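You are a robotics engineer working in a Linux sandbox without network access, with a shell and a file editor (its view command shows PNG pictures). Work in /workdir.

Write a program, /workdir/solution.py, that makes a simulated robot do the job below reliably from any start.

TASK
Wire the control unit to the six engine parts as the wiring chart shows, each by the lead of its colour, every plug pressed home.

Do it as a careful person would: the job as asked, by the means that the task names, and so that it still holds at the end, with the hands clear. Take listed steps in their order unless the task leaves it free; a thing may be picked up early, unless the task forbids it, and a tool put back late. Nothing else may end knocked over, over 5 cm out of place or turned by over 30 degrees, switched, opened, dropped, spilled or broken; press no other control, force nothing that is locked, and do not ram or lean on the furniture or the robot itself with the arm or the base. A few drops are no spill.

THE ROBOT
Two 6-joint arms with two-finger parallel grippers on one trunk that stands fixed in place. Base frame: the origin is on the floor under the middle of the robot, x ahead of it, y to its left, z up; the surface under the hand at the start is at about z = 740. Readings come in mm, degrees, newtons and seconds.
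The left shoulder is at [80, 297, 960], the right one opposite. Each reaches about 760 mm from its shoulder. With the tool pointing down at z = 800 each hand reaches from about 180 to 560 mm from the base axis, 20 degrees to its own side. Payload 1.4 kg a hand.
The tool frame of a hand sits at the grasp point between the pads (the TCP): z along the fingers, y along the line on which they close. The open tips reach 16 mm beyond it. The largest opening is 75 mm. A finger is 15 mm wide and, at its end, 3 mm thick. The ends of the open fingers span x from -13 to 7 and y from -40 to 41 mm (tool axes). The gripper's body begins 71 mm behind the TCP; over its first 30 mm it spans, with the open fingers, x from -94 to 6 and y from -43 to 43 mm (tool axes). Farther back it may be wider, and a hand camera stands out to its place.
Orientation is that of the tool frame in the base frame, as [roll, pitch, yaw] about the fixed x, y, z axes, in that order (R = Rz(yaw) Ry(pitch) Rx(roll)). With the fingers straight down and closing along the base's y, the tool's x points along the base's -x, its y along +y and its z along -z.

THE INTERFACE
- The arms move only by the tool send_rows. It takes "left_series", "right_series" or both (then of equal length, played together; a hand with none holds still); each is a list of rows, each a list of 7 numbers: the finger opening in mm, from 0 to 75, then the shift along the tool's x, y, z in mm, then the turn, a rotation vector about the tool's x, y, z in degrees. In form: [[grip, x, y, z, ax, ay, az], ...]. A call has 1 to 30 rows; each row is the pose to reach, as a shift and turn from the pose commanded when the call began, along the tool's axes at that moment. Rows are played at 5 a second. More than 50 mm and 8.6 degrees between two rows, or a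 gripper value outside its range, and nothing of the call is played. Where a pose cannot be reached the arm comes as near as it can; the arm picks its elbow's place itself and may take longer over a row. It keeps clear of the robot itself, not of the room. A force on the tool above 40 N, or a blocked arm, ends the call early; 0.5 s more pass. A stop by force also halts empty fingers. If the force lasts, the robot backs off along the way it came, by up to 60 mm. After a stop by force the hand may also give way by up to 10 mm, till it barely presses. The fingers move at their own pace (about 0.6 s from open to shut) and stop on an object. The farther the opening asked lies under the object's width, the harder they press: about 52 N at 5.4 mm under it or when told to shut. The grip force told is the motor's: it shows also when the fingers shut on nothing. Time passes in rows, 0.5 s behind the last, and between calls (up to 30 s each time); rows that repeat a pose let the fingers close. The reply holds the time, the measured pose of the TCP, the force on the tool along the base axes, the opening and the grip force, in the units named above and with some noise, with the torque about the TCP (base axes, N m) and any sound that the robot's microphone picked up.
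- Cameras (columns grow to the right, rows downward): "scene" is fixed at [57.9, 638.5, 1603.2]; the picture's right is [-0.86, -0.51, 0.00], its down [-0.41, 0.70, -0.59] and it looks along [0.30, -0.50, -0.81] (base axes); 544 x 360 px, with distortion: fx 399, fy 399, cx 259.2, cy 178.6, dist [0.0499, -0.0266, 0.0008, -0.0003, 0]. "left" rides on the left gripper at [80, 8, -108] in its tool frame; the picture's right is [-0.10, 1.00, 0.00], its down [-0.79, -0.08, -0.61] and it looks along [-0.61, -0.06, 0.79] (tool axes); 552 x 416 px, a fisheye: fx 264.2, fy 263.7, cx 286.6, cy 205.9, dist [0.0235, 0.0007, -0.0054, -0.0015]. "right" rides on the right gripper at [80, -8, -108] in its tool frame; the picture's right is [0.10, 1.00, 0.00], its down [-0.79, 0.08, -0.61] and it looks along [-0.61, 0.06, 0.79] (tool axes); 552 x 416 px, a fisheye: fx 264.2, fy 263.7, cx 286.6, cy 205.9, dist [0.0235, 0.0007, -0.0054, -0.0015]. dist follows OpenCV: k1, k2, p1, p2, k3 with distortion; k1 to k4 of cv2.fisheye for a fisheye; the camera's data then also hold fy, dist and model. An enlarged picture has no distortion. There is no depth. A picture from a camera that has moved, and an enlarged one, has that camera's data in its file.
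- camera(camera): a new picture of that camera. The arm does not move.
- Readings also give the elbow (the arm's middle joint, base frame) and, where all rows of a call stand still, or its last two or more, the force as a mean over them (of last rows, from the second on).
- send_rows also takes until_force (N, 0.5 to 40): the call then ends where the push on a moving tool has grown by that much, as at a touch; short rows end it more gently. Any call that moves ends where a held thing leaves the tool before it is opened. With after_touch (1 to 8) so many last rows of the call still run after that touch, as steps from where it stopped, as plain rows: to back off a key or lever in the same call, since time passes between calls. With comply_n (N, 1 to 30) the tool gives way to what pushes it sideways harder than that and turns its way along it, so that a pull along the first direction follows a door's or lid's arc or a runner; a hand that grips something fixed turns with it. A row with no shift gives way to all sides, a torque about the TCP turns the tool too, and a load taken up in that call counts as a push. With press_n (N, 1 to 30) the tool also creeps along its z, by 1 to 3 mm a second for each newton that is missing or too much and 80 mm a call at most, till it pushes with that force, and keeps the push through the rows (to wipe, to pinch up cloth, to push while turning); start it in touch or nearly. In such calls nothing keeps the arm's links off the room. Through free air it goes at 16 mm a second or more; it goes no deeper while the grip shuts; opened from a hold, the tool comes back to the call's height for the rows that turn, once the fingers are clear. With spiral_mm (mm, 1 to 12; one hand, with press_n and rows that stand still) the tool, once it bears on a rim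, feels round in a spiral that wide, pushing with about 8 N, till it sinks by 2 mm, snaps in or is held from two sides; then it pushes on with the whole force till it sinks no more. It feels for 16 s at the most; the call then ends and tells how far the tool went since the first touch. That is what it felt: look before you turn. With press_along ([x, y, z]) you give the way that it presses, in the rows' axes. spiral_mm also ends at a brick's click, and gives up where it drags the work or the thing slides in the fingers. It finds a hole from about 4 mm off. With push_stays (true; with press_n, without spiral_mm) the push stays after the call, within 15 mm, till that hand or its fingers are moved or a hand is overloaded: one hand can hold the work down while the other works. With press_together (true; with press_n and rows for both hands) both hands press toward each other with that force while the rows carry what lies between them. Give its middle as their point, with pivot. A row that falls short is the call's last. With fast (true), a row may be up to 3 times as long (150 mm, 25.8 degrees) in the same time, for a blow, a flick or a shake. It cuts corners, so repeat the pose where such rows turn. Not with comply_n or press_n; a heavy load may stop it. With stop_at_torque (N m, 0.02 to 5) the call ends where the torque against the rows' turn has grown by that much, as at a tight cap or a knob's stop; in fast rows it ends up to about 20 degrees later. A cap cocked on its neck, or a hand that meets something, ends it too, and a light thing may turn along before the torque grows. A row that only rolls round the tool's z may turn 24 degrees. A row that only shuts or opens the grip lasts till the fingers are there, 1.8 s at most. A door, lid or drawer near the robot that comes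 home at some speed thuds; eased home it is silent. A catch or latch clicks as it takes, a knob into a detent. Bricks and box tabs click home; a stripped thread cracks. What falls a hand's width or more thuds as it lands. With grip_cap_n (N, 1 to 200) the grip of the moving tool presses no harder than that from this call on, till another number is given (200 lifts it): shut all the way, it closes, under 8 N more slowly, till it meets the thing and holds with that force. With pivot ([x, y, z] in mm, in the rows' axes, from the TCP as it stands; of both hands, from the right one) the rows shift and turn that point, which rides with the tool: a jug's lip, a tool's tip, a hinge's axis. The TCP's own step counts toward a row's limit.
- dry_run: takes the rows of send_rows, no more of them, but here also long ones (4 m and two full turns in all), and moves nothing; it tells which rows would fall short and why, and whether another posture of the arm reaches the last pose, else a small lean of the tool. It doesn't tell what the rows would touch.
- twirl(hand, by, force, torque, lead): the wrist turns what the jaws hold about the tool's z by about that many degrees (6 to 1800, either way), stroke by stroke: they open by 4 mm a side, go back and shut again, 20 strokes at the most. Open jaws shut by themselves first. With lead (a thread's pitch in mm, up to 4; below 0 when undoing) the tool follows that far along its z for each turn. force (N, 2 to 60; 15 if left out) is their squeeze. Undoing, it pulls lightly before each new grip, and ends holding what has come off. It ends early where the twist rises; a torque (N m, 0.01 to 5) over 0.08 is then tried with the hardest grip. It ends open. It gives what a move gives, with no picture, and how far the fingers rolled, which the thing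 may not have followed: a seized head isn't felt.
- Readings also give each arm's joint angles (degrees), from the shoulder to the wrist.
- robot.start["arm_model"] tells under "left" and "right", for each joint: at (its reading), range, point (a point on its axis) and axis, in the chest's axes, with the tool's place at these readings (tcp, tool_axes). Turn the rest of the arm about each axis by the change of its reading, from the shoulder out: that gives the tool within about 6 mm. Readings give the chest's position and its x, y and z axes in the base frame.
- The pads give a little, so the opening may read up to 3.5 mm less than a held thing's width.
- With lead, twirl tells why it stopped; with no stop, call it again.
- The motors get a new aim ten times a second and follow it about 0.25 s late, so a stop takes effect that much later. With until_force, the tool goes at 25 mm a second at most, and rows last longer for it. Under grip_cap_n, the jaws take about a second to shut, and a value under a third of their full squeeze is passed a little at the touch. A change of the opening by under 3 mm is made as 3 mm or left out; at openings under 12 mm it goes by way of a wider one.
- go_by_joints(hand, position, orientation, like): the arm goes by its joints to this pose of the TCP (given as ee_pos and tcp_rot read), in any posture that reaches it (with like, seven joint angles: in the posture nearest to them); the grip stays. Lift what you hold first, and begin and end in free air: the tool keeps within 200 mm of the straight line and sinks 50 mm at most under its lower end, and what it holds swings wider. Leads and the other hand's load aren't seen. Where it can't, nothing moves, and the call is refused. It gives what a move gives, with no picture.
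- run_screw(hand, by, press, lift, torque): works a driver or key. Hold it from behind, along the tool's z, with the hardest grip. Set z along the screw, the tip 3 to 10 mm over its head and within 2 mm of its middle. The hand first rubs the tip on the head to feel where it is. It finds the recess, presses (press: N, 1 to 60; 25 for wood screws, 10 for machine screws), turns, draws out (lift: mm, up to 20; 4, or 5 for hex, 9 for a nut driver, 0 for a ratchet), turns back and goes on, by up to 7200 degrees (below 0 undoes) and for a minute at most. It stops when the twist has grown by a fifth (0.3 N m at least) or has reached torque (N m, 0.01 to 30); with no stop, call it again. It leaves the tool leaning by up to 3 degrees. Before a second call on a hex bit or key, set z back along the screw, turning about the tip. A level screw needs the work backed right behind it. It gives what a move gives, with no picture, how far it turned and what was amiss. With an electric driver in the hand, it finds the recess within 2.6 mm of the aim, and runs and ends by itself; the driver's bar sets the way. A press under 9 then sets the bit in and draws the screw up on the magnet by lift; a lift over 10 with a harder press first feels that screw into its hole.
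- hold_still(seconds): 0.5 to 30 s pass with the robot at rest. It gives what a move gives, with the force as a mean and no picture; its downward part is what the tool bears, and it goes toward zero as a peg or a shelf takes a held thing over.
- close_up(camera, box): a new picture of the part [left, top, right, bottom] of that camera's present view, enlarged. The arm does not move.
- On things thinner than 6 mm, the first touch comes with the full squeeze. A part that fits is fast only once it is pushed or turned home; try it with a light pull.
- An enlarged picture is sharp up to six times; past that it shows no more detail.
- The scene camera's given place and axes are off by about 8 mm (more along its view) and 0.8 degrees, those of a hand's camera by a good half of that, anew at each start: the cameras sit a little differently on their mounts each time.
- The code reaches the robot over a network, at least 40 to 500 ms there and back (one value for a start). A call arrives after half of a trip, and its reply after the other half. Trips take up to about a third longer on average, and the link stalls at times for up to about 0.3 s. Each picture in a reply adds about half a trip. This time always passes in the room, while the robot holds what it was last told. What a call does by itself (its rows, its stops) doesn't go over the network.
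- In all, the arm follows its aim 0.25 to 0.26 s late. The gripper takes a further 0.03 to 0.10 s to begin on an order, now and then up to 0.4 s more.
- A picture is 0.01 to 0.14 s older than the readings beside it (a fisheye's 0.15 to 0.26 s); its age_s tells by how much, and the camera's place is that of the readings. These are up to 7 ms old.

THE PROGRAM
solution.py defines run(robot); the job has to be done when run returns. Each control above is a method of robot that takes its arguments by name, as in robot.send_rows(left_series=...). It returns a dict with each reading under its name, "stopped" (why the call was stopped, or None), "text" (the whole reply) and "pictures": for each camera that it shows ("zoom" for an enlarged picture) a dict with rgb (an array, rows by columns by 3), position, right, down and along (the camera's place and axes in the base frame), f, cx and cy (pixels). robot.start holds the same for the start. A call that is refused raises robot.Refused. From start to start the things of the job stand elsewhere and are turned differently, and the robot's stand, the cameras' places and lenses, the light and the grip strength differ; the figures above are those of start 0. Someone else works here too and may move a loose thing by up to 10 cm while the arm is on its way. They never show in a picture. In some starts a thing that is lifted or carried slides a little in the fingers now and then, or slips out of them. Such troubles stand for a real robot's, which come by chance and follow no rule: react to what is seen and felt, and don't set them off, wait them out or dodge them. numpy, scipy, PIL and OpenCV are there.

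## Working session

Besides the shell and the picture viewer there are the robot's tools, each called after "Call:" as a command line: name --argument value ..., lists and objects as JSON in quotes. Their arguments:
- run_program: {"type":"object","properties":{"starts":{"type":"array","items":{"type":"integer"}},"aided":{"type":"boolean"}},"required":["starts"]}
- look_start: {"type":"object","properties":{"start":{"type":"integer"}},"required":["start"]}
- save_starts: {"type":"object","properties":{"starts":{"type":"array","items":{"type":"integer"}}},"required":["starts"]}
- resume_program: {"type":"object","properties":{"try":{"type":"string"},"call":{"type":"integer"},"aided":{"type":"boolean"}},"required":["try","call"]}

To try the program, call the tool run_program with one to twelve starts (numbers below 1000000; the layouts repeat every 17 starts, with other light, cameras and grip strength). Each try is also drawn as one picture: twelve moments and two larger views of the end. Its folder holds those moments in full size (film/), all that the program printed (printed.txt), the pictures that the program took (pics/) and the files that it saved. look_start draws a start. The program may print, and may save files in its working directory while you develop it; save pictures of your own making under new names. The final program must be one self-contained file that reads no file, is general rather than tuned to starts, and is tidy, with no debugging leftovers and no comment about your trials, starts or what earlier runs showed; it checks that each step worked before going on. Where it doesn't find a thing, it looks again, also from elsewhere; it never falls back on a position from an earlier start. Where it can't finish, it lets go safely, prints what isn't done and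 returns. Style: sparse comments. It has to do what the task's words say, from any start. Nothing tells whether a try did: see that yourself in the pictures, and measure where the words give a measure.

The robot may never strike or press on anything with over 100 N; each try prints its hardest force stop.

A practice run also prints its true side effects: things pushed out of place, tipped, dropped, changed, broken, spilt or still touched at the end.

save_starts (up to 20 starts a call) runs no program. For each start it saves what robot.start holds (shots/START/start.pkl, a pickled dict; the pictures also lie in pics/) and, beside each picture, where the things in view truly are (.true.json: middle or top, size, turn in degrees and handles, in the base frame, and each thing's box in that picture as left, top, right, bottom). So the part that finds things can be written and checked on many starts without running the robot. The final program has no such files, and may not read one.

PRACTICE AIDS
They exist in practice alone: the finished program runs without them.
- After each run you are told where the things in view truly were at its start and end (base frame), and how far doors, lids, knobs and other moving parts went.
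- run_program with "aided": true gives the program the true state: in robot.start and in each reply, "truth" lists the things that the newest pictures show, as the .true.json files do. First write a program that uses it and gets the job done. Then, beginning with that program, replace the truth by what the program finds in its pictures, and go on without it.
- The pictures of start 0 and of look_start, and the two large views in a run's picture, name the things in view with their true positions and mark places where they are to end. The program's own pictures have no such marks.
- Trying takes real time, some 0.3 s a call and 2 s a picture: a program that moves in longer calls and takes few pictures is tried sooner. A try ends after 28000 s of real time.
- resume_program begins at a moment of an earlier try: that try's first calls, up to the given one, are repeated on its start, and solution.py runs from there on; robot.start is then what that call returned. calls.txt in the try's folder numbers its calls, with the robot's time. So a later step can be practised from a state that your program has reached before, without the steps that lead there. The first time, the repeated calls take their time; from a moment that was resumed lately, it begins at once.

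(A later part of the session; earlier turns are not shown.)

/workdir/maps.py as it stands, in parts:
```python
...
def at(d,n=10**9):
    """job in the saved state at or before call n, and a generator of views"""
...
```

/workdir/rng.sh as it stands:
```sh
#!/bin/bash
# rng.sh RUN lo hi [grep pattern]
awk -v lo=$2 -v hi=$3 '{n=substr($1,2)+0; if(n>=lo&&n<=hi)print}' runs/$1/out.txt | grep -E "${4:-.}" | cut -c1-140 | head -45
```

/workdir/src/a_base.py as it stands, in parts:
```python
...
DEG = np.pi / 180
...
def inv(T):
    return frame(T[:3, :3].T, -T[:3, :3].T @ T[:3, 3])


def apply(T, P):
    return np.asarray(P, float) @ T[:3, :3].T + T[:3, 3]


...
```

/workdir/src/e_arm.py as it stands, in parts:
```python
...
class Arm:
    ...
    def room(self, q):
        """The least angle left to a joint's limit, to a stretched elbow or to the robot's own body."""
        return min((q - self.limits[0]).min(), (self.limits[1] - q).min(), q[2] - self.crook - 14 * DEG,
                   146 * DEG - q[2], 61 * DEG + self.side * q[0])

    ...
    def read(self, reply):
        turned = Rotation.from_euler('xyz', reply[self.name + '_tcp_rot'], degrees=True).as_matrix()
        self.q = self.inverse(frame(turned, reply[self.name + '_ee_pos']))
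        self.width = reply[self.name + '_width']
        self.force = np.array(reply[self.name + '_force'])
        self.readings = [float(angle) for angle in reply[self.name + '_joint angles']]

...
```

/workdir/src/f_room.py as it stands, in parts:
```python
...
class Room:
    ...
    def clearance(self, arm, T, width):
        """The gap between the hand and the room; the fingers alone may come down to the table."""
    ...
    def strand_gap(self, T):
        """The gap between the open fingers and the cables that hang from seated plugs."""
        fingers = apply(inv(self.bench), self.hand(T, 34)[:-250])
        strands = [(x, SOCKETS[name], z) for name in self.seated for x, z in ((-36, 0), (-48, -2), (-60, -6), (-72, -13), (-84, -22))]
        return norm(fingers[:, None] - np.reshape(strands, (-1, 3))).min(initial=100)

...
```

View /workdir/v/m.png

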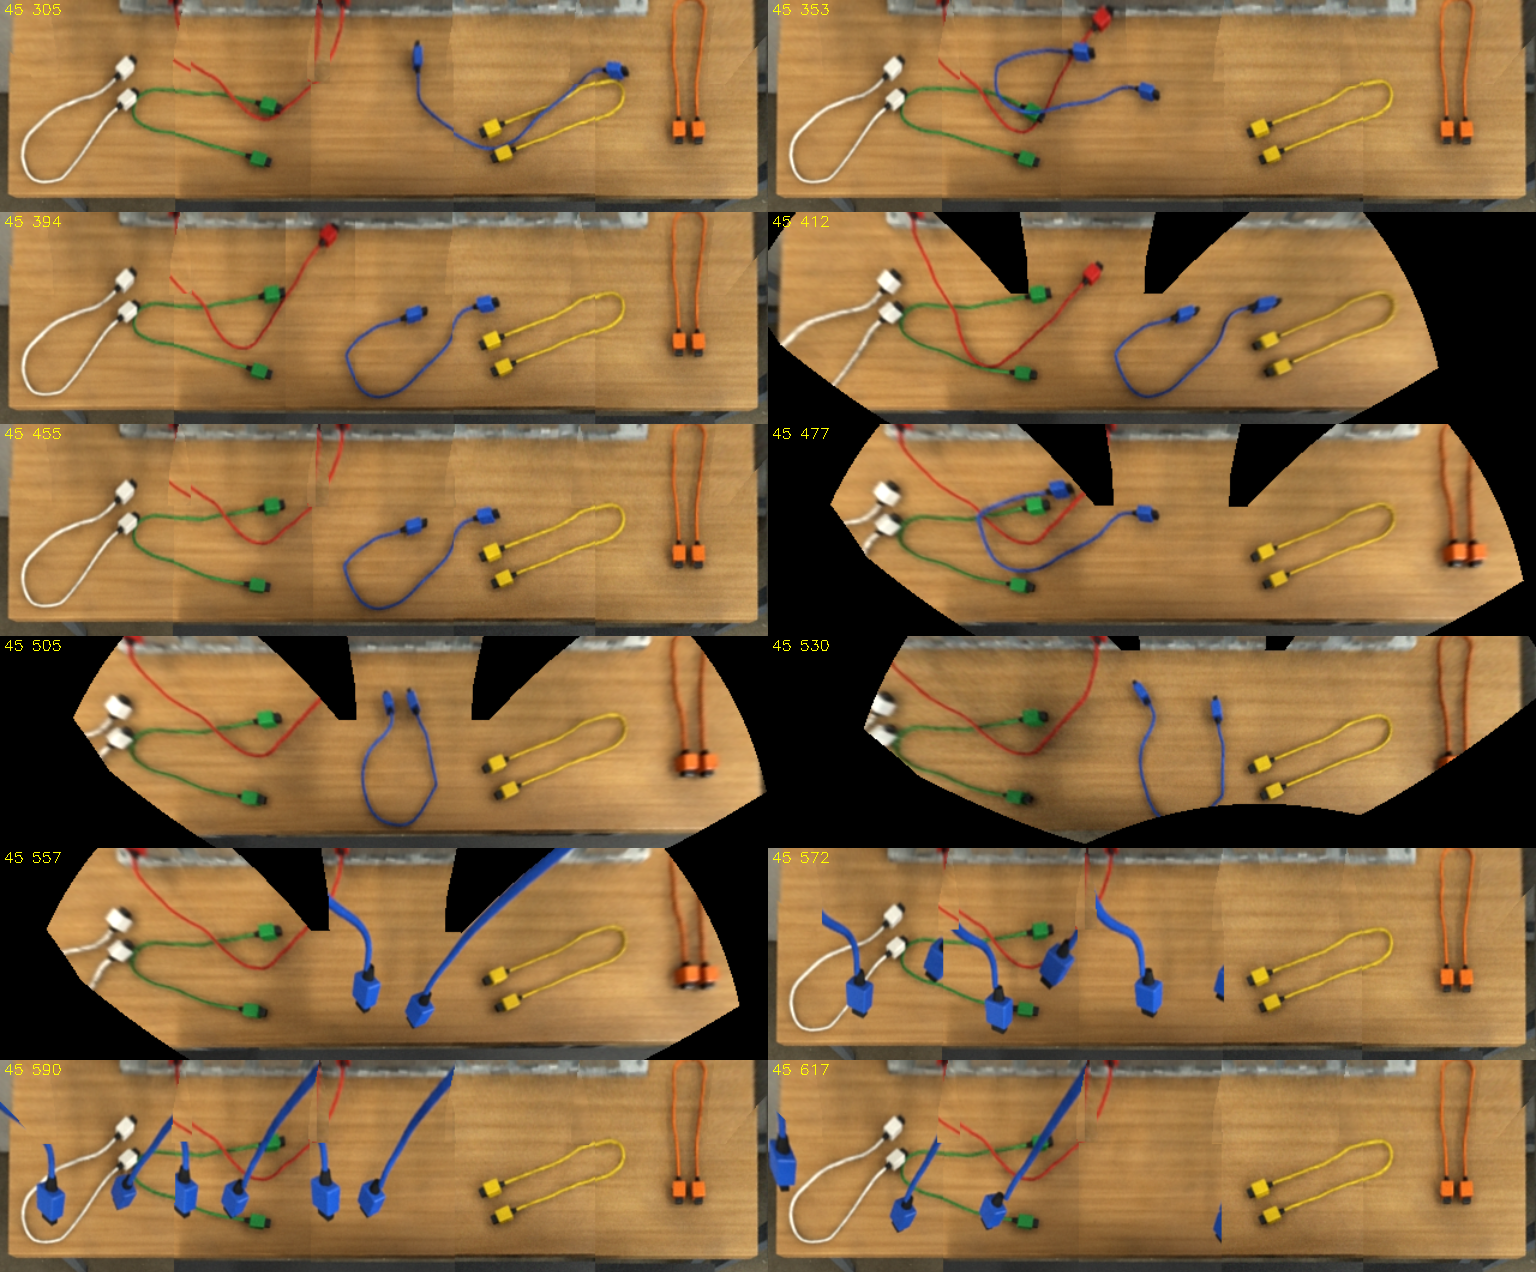

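```bash
cd /workdir && cat > t45.py <<'E'
import glob,re,sys
for d in sorted(sum([glob.glob('runs/'+r+'_*') for r in sys.argv[1:]],[])):
    L=open(d+'/out.txt').read().split('\n'); seated=[]
    for i,l in enumerate(L):
        w=l.split()
        if len(w)>2 and w[1]=='SEATED': seated.append(w[2])
        if len(w)>2 and w[1]=='lay' and float(w[-1])<16:
            plan=[x for x in L[:i] if ' PLAN ' in x][-1].split(); c=plan[2]
            before=[x for x in L[:i] if ' inspect ' in x][-1]
            after=[]
            for x in L[i+1:]:
                if ' PLAN ' in x: break
                if ' inspect '+c in x: after.append(re.sub(r'\s+',' ',x[x.index('[',5):]))
            f=lambda s:[round(float(v)) for v in re.findall(r'-?\d+\.?\d*',s)]
            print(d[5:8],d[-2:],w[0],c,len(seated)%2,'roll',f(before)[-1],'lay',f(l)[1:6],'->',[f(a)[:2]+f(a)[3::2] for a in after])
E
python3 t45.py 023 027 029 030; grep -E "PLAN|TROUBLE|lay |STEP|SEATED" runs/030_start53/out.txt | sed -n '8,48p' | cut -c1-100 | grep -E "STEP|lay|SEAT" | tr '\n' ';'; python3 maps.py 030_start53 195 330 030_start53 420 590
```

```text
023 t2 [295] blue 1 roll -89 lay [-85, 180, -12] -> [[352, 400, 41, 70]]
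023 t2 [323] blue 1 roll 76 lay [-100, 120, -21] -> [[331, 348, 76, 0]]
023 t2 [716] orange 1 roll 89 lay [-85, -345, -17] -> [[384, -215, -72, -18]]
023 t2 [740] orange 1 roll -89 lay [-85, -345, -17] -> [[387, -213, -72, -18]]
023 t2 [765] orange 1 roll -89 lay [-85, -345, -17] -> [[386, -212, -72, -18]]
023 t2 [788] orange 1 roll -89 lay [-85, -345, -17] -> [[386, -209, -67, -20]]
023 t2 [813] orange 1 roll -89 lay [-85, -345, -17] -> [[384, -215, -72, -19]]
023 t2 [837] orange 1 roll -89 lay [-85, -345, -17] -> [[384, -211, -64, -89]]
023 t2 [861] orange 1 roll -90 lay [-85, -345, -17] -> [[385, -213, -72, -18]]
023 t2 [883] orange 1 roll -89 lay [-85, -345, -17] -> [[387, -213, -73, -18]]
023 t2 [908] orange 1 roll -89 lay [-85, -345, -17] -> [[391, -210, -65, -1]]
023 t2 [933] orange 1 roll -89 lay [-85, -345, -17] -> [[387, -214, -72, -18]]
023 t2 [958] orange 1 roll -89 lay [-85, -345, -17] -> [[386, -212, -66, -21]]
023 t2 [980] orange 1 roll 90 lay [-85, -345, -17] -> [[389, -215, -70, -18]]
023 t2 [1002] orange 1 roll -89 lay [-85, -345, -17] -> [[388, -210, -70, -18]]
023 t2 [1027] orange 1 roll -89 lay [-85, -345, -17] -> [[383, -217, -74, -18]]
023 t2 [1049] orange 1 roll 90 lay [-85, -345, -17] -> [[389, -213, -71, -18]]
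023 t2 [1073] orange 1 roll -89 lay [-85, -345, -17] -> [[389, -216, -72, -18]]
023 t2 [1098] orange 1 roll -89 lay [-85, -345, -17] -> [[387, -217, -74, -17]]
023 t2 [1121] orange 1 roll -89 lay [-85, -345, -17] -> [[387, -214, -70, 25]]
023 t2 [1146] orange 1 roll -89 lay [-85, -345, -17] -> [[390, -213, -70, -18]]
023 t2 [1171] orange 1 roll -89 lay [-85, -345, -17] -> [[389, -211, -70, -18]]
023 t2 [1196] orange 1 roll -89 lay [-85, -345, -17] -> [[386, -210, -64, -85]]
023 t2 [1221] orange 1 roll -89 lay [-85, -345, -17] -> [[388, -212, -62, -88]]
023 t2 [1246] orange 1 roll -89 lay [-85, -345, -17] -> [[389, -214, -71, -18]]
023 t2 [1271] orange 1 roll 90 lay [-85, -345, -17] -> [[390, -212, -65, -89]]
023 t2 [1293] orange 1 roll -90 lay [-85, -345, -17] -> [[386, -213, -68, -20]]
023 t2 [1315] orange 1 roll -89 lay [-85, -345, -17] -> [[388, -215, -71, -18]]
023 t2 [1340] orange 1 roll -89 lay [-85, -345, -17] -> [[389, -209, -62, -20]]
023 t2 [1365] orange 1 roll -89 lay [-85, -345, -17] -> [[388, -214, -72, -18]]
023 t2 [1390] orange 1 roll -89 lay [-85, -345, -17] -> [[389, -212, -71, 25]]
023 t2 [1415] orange 1 roll 90 lay [-85, -345, -17] -> [[387, -213, -71, -18]]
023 t2 [1440] orange 1 roll -89 lay [-85, -345, -17] -> [[387, -214, -73, -18]]
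023 t2 [1464] orange 1 roll -89 lay [-85, -345, -17] -> [[389, -209, -67, -19]]
023 t2 [1489] orange 1 roll -89 lay [-85, -345, -17] -> [[387, -213, -70, 26]]
023 t2 [1512] orange 1 roll -90 lay [-85, -345, -17] -> [[387, -216, -72, -18]]
023 t2 [1537] orange 1 roll -89 lay [-85, -345, -17] -> [[385, -214, -71, -19]]
023 t2 [1562] orange 1 roll -89 lay [-85, -345, -17] -> [[385, -213, -71, -19]]
023 t2 [1587] orange 1 roll -89 lay [-85, -345, -17] -> [[390, -211, -67, -88]]
023 t2 [1612] orange 1 roll -89 lay [-85, -345, -17] -> [[388, -211, -66, -21]]
023 t2 [1637] orange 1 roll -89 lay [-85, -345, -17] -> [[388, -211, -71, 26]]
023 t2 [1662] orange 1 roll 90 lay [-85, -345, -17] -> [[389, -210, -62, -21]]
023 t2 [1687] orange 1 roll -89 lay [-85, -345, -17] -> []
023 t5 [1563] blue 1 roll -89 lay [-85, 165, 9] -> [[429, 194, 28, 0]]
027 20 [180] red 1 roll 90 lay [-70, 75, -41, 12, -26] -> [[481, 223, -63, 0]]
027 20 [208] red 1 roll 89 lay [-130, 150, -35, 12, 26] -> [[381, 278, -77, -87]]
027 20 [236] red 1 roll 89 lay [-70, 165, -27, 12, -26] -> [[467, 304, -61, -1]]
027 25 [262] red 0 roll 89 lay [-85, 270, 8, 12, 26] -> [[401, 420, 22, 0], [340, 433, 5, 1]]
027 26 [1050] blue 1 roll -89 lay [-160, 255, 28, 12, -26] -> [[318, 296, 84, -23]]
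027 26 [1074] blue 1 roll -88 lay [-115, 300, 6, 12, 26] -> [[377, 336, 69, 25]]
027 26 [1099] blue 1 roll 90 lay [-145, 255, 26, 12, -26] -> [[325, 301, 75, -24]]
027 26 [1125] blue 1 roll -88 lay [-115, 315, 33, 0, 34] -> [[377, 343, 66, 23]]
027 26 [1150] blue 1 roll 90 lay [-145, 135, 6, 12, -26] -> [[332, 210, 96, 1]]
027 26 [1283] blue 1 roll -89 lay [-70, 405, 44, 12, 34] -> [[385, 328, 76, 2]]
027 26 [1348] blue 1 roll 90 lay [-70, 135, -20, 12, -26] -> [[438, 175, -17, -55]]
027 26 [1414] blue 1 roll -57 lay [-70, 240, 19, 12, 26] -> [[413, 266, 9, 90]]
027 26 [1439] blue 1 roll 89 lay [-70, 225, -8, 12, -26] -> []
027 30 [1018] white 0 roll 89 lay [-130, 435, -46, 0, -34] -> [[506, 616, -69, -2], [416, 613, -84, -1]]
029 43 [540] green 0 roll 89 lay [-85, 195, -5, 12, -26] -> [[352, 86, -127, -3], [375, 208, -37, -40]]
030 45 [491] blue 1 roll 90 lay [-85, -45, -6, 0, -42] -> [[396, 49, 18, 70], [391, 88, 11, 79]]
030 45 [518] blue 1 roll 70 lay [-100, -105, -11, 12, 26] -> [[382, -10, 8, 90], [411, 111, 35, -90]]
030 45 [544] blue 1 roll -89 lay [-85, 0, -13, 12, -26] -> [[239, 48, -8, 0], [270, 144, 7, 0], [391, 183, 46, 61], [383, -36, -8, -37], [280, 494, -108, -13], [256, 570, 41, 0], [265, 254, -131, 0], [204, 80, -83, 0]]
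030 45 [1099] green 1 roll 89 lay [-70, 0, -21, 12, -26] -> [[425, 118, 23, 84], [445, 155, 38, 81]]
030 45 [1126] green 1 roll 89 lay [-85, 0, -7, 12, 26] -> [[384, 82, -19, 64], [414, 104, 24, 88]]
030 45 [1151] green 1 roll 89 lay [-145, 0, 2, 12, -42] -> []
030 49 [1057] white 0 roll -87 lay [-70, -255, -101, 0, -42] -> [[471, -159, -100, -6]]
030 49 [1141] white 0 roll 62 lay [-85, -255, 3, 12, 26] -> [[497, -125, 75, 3]]
030 53 [184] red 1 roll 81 lay [-85, 75, -42, 12, -26] -> [[405, 234, -74, -16]]
030 53 [208] red 1 roll 89 lay [-115, 255, -16, 12, 26] -> [[366, 378, -62, -87]]
030 53 [235] red 1 roll 89 lay [-85, 165, -3, 12, -26] -> [[392, 313, -57, 0]]
030 53 [394] blue 1 roll 89 lay [-85, 0, -14, 12, -26] -> [[405, 147, -40, -85]]
030 53 [419] blue 1 roll -90 lay [-115, 0, -15, 12, 26] -> [[383, 104, -65, -21]]
030 53 [443] blue 1 roll 86 lay [-85, 0, -14, 12, -26] -> [[410, 147, -43, 86]]
030 53 [468] blue 1 roll 86 lay [-160, -75, -32, 12, 26] -> [[320, 65, -70, 0]]
030 58 [1095] orange 1 roll 89 lay [-70, -330, -13, 12, -42] -> [[419, -242, -49, -2]]
[171] SEATED PEDAL;[171] STEP red;[184] lay [-85.  75.] [-42.05  12.   -26.  ] 12.9;[195] STEP red;[208] lay [-115.  255.] [-16.42  12.    26.  ] 13.3;[220] STEP red;[235] lay [-85. 165.] [ -3.04  12.   -26.  ] 12.9;[247] STEP red;[285] SEATED 2;[285] STEP blue;[315] STEP blue;[344] STEP blue;[381] SEATED 1;[381] STEP blue;[394] lay [-85.   0.] [-14.03  12.   -26.  ] 13.3;[406] STEP blue;[419] lay [-115.   -0.] [-15.35  12.    26.  ] 12.9;[430] STEP blue;[443] lay [-85.   0.] [-14.03  12.   -26.  ] 12.9;[455] STEP blue;[468] lay [-160.  -75.] [-31.57  12.    26.  ] 13.3;[479] STEP blue;[514] SEATED AIR;[514] STEP green;[554] STEP green;[590] STEP green;
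```

View /workdir/v/m.png

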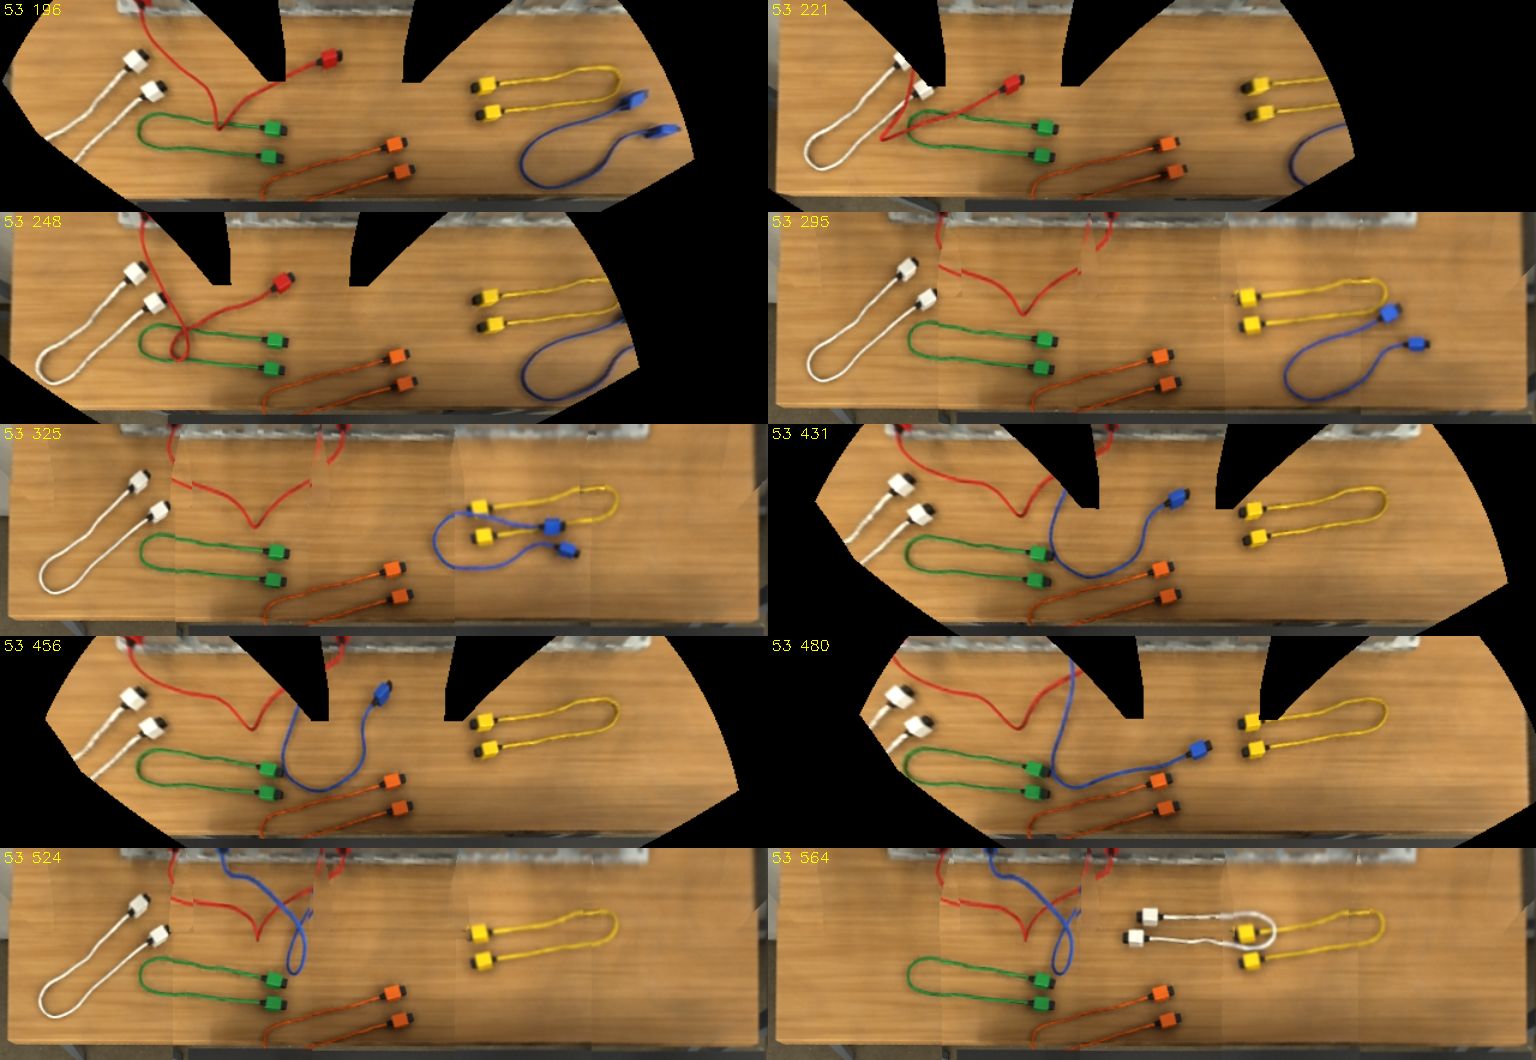

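```bash
cd /workdir && cat > t46.py <<'E'
from maps import *
d=sys.argv[1]; job,gen,rb=at(d,int(sys.argv[2]))
for n in range(int(sys.argv[2]),int(sys.argv[3])+1):
    c=rb.calls[n-1]
    if c[0]!='send_rows': continue
    h='left' if 'left_series' in c[1] else 'right'; a=job.arms[h=='right']; a.read(c[2]); T=a.pose
    print(n,h[0],len(c[1][h+'_series']),np.round(a.q/DEG),apply(inv(job.room.bench),T[:3,3]).round(),'w',a.width,a.force,'clear',round(job.room.clearance(a,T,a.width)),'strand',round(job.room.strand_gap(T)),c[2].get('heard') or '')
E
python3 t46.py 030_start45 317 329; echo; python3 t46.py 030_start45 1150 1162; echo; ./rng.sh 030_start57 150 200 "PLAN|best|grip|held|lay|lag|HEARD|down"; python3 t46.py 030_start57 188 197; python3 maps.py 030_start57 110 230 030_start49 770 960
```

```text
317 l 4 [ -53.   42.   99.   40.   -1. -113.] [-215. -142.  -25.] w 2.4 [-0.3  2.2  6.7] clear 27 strand 100 
318 l 5 [ -53.   47.   82.   61.   -1. -113.] [-207. -148.    9.] w 2.4 [-3.7  5.  -0.2] clear 40 strand 100 
319 l 5 [ -49.   43.   65.   72.    1. -110.] [-158. -174.  107.] w 2.4 [-1.4  0.7 -2.3] clear 40 strand 100 
320 l 5 [ -46.   40.   53.   70.    3. -107.] [-108. -203.  196.] w 2.4 [-2.5  1.4 -2.7] clear 40 strand 100 
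321 l 5 [ -45.   35.   46.   63.    4. -107.] [ -77. -227.  301.] w 2.4 [ 5.5 -4.3  3.9] clear 40 strand 100 
322 l 5 [-42.  31.  47.  67.   5. -90.] [ -84. -187.  317.] w 2.4 [ 0.  -0.5 -1.5] clear 40 strand 100 
323 l 5 [-39.  26.  49.  73.   5. -69.] [ -96. -133.  322.] w 2.4 [ 0.5 -1.3 -1. ] clear 40 strand 100 
324 l 5 [-36.  20.  54.  76.   3. -49.] [-107.  -76.  325.] w 2.4 [ 0.2 -0.7 -0.4] clear 40 strand 100 
325 l 4 [-33.  13.  62.  75.   4. -34.] [-119.  -32.  325.] w 2.4 [ 4.2 -4.7  5.3] clear 40 strand 100 
326 l 4 [-33.  13.  63.  75.   3. -34.] [-119.  -32.  325.] w 2.4 [ 2.  -2.4  1.7] clear 40 strand 100 
327 l 30 [  3.  32. 109.  37.   4.   4.] [-102.  218.    7.] w 2.4 [ 1.5 -5.8  1.6] clear 34 strand 100 
328 l 5 [  9.  36. 110.  34.   1.   9.] [-115.  263.  -22.] w 2.4 [-0.5  0.   1. ] clear 32 strand 71 pop
329 l 4 [  9.  36. 110.  34.   1.   9.] [-115.  264.  -23.] w 21.3 [-0.5 -0.5  1.3] clear 31 strand 69 

1150 l 6 [-34.  32. 110.  22. -24. -60.] [-78.  10.   7.] w 13.3 [ 0.6  0.8 -2. ] clear 40 strand 29 
1152 l 5 [-37.  30. 103.  37. -26. -58.] [-90.   5.  46.] w 12.9 [-3.1  3.4 -0.2] clear 40 strand 59 
1153 l 5 [-43.  38.  92.  53. -33. -54.] [-119.   -1.   41.] w 12.9 [-3.7  4.9 -0.1] clear 40 strand 74 
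1154 l 5 [-50.  47.  81.  69. -39. -50.] [-143.   -8.   48.] w 12.9 [-2.8  6.1  0.6] clear 30 strand 97 
1155 l 4 [-53.  55.  79.  70. -41. -49.] [-153.  -10.   12.] w 12.9 [ 0.8 -1.9  0.6] clear 17 strand 83 
1156 l 4 [-53.  58.  79.  67. -41. -49.] [-153.  -10.   -7.] w 12.9 [-1.6  2.1  1.5] clear 17 strand 77 
1157 l 3 [-53.  59.  79.  66. -41. -48.] [-154.   -9.  -18.] w 12.9 [-0.7  1.3  0.7] clear 17 strand 74 
1158 l 4 [-53.  59.  79.  66. -42. -48.] [-153.   -9.  -18.] w 22.0 [-1.   1.4  0.6] clear 17 strand 74 
1159 l 10 [-55.  66.  65.  75. -41. -51.] [-149.  -40.  -18.] w 22.0 [0.3 0.6 0.2] clear 20 strand 95 
1160 l 4 [-55.  66.  66.  75. -42. -50.] [-149.  -38.  -15.] w 30.8 [0.  1.9 1.9] clear 20 strand 93 
1161 l 6 [-56.  61.  67.  79. -41. -52.] [-160.  -42.   17.] w 31.1 [ 2.2 -4.9 -1.8] clear 10 strand 100 
1162 r 1 [-34.  -5. 101.  66.  -2. -14.] [-192. -539.  228.] w 22.0 [ 0.3  0.4 -0.5] clear 40 strand 100 

[150] down 0.26 12 4.0 [-0.48  1.11 -1.15] [ 1.3  2.  -1.6]
[151] grip 19.2
[153] held 0.51 0.75 0.75 [-1.91  0.83  1.85 -0.4  -0.46  0.36] 19.2
[160] held 0.5 0.93 0.93 [ 0.18  0.05 -0.09 -0.01  0.59  0.35] 19.2
[163] held 0.54 0.93 0.93 [-0.4   0.05  0.21  0.01  0.    0.15] 19.2
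[165] held 0.57 0.87 0.87 [ 0.74  0.02 -0.32 -0.22 -0.14 -0.11] 19.2
[167] held 0.6 0.92 0.92 [-0.36  0.03  0.22 -0.12  0.02  0.12] 19.2
[169] held 0.59 0.94 0.94 [ 0.12 -0.03 -0.09 -0.04  0.02 -0.06] 19.2
[172] held 0.59 0.9 0.9 [ 0.29  0.08 -0.15  0.11 -0.11  0.18] 19.1
[173] HEARD snap
[179] best 3.78 PEDAL
[179] PLAN red [-60.79  51.45] -9.96 left (31 False -20) PEDAL 3.78
[188] down 0.25 0 0.0 [ 0.34 -0.27  3.99] [-7.8  4.1 10.4]
[189] grip 20.1
[192] held 0.37 0.35 0.37 [ 0.7   0.46 -3.46  0.1  -2.64 -0.02] 18.9
[192] lay [-85. 345.] [41.77 -0.   -0.  ] 18.9
[195] lag 18.44 [ 5.2 -4.6 -1.1]
[196] HEARD pop
188 l 2 [-26.  44. 103.   0.  11. -25.] [-67.  55. -24.] w 34.4 [-7.8  4.1 10.4] clear 8 strand 16 
189 l 4 [-26.  44. 103.  -1.  11. -25.] [-65.  54. -23.] w 20.1 [-5.4  3.9  9.7] clear 2 strand 15 
190 l 2 [-26.  43. 103.  -1.  11. -25.] [-65.  52. -22.] w 19.9 [0.8 0.  5.5] clear 2 strand 13 
191 l 6 [-26.  39. 103.   5.  11. -25.] [-72.  57.   2.] w 18.9 [-0.5  0.9 -2. ] clear 15 strand 9 
193 l 5 [-22.  32. 102.  17.   8. -27.] [-67.  96.  50.] w 18.8 [0.2 0.2 0.1] clear 40 strand 47 
194 l 5 [-12.  28. 105.  20.  -1. -33.] [-60. 200.  47.] w 18.8 [ 1.  -0.7 -1. ] clear 40 strand 100 
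195 l 5 [ -3.  25. 109.  25.  -8. -38.] [-81. 285.  46.] w 18.8 [ 5.2 -4.6 -1.1] clear 40 strand 100 
196 l 4 [  2.  28. 114.  18. -14. -40.] [-94. 339.  12.] w 18.8 [1.7 0.1 2.1] clear 40 strand 100 pop
197 l 4 [  2.  31. 114.  15. -14. -40.] [-92. 339.  -5.] w 18.8 [-1.9 -0.1  1.4] clear 40 strand 100 
```

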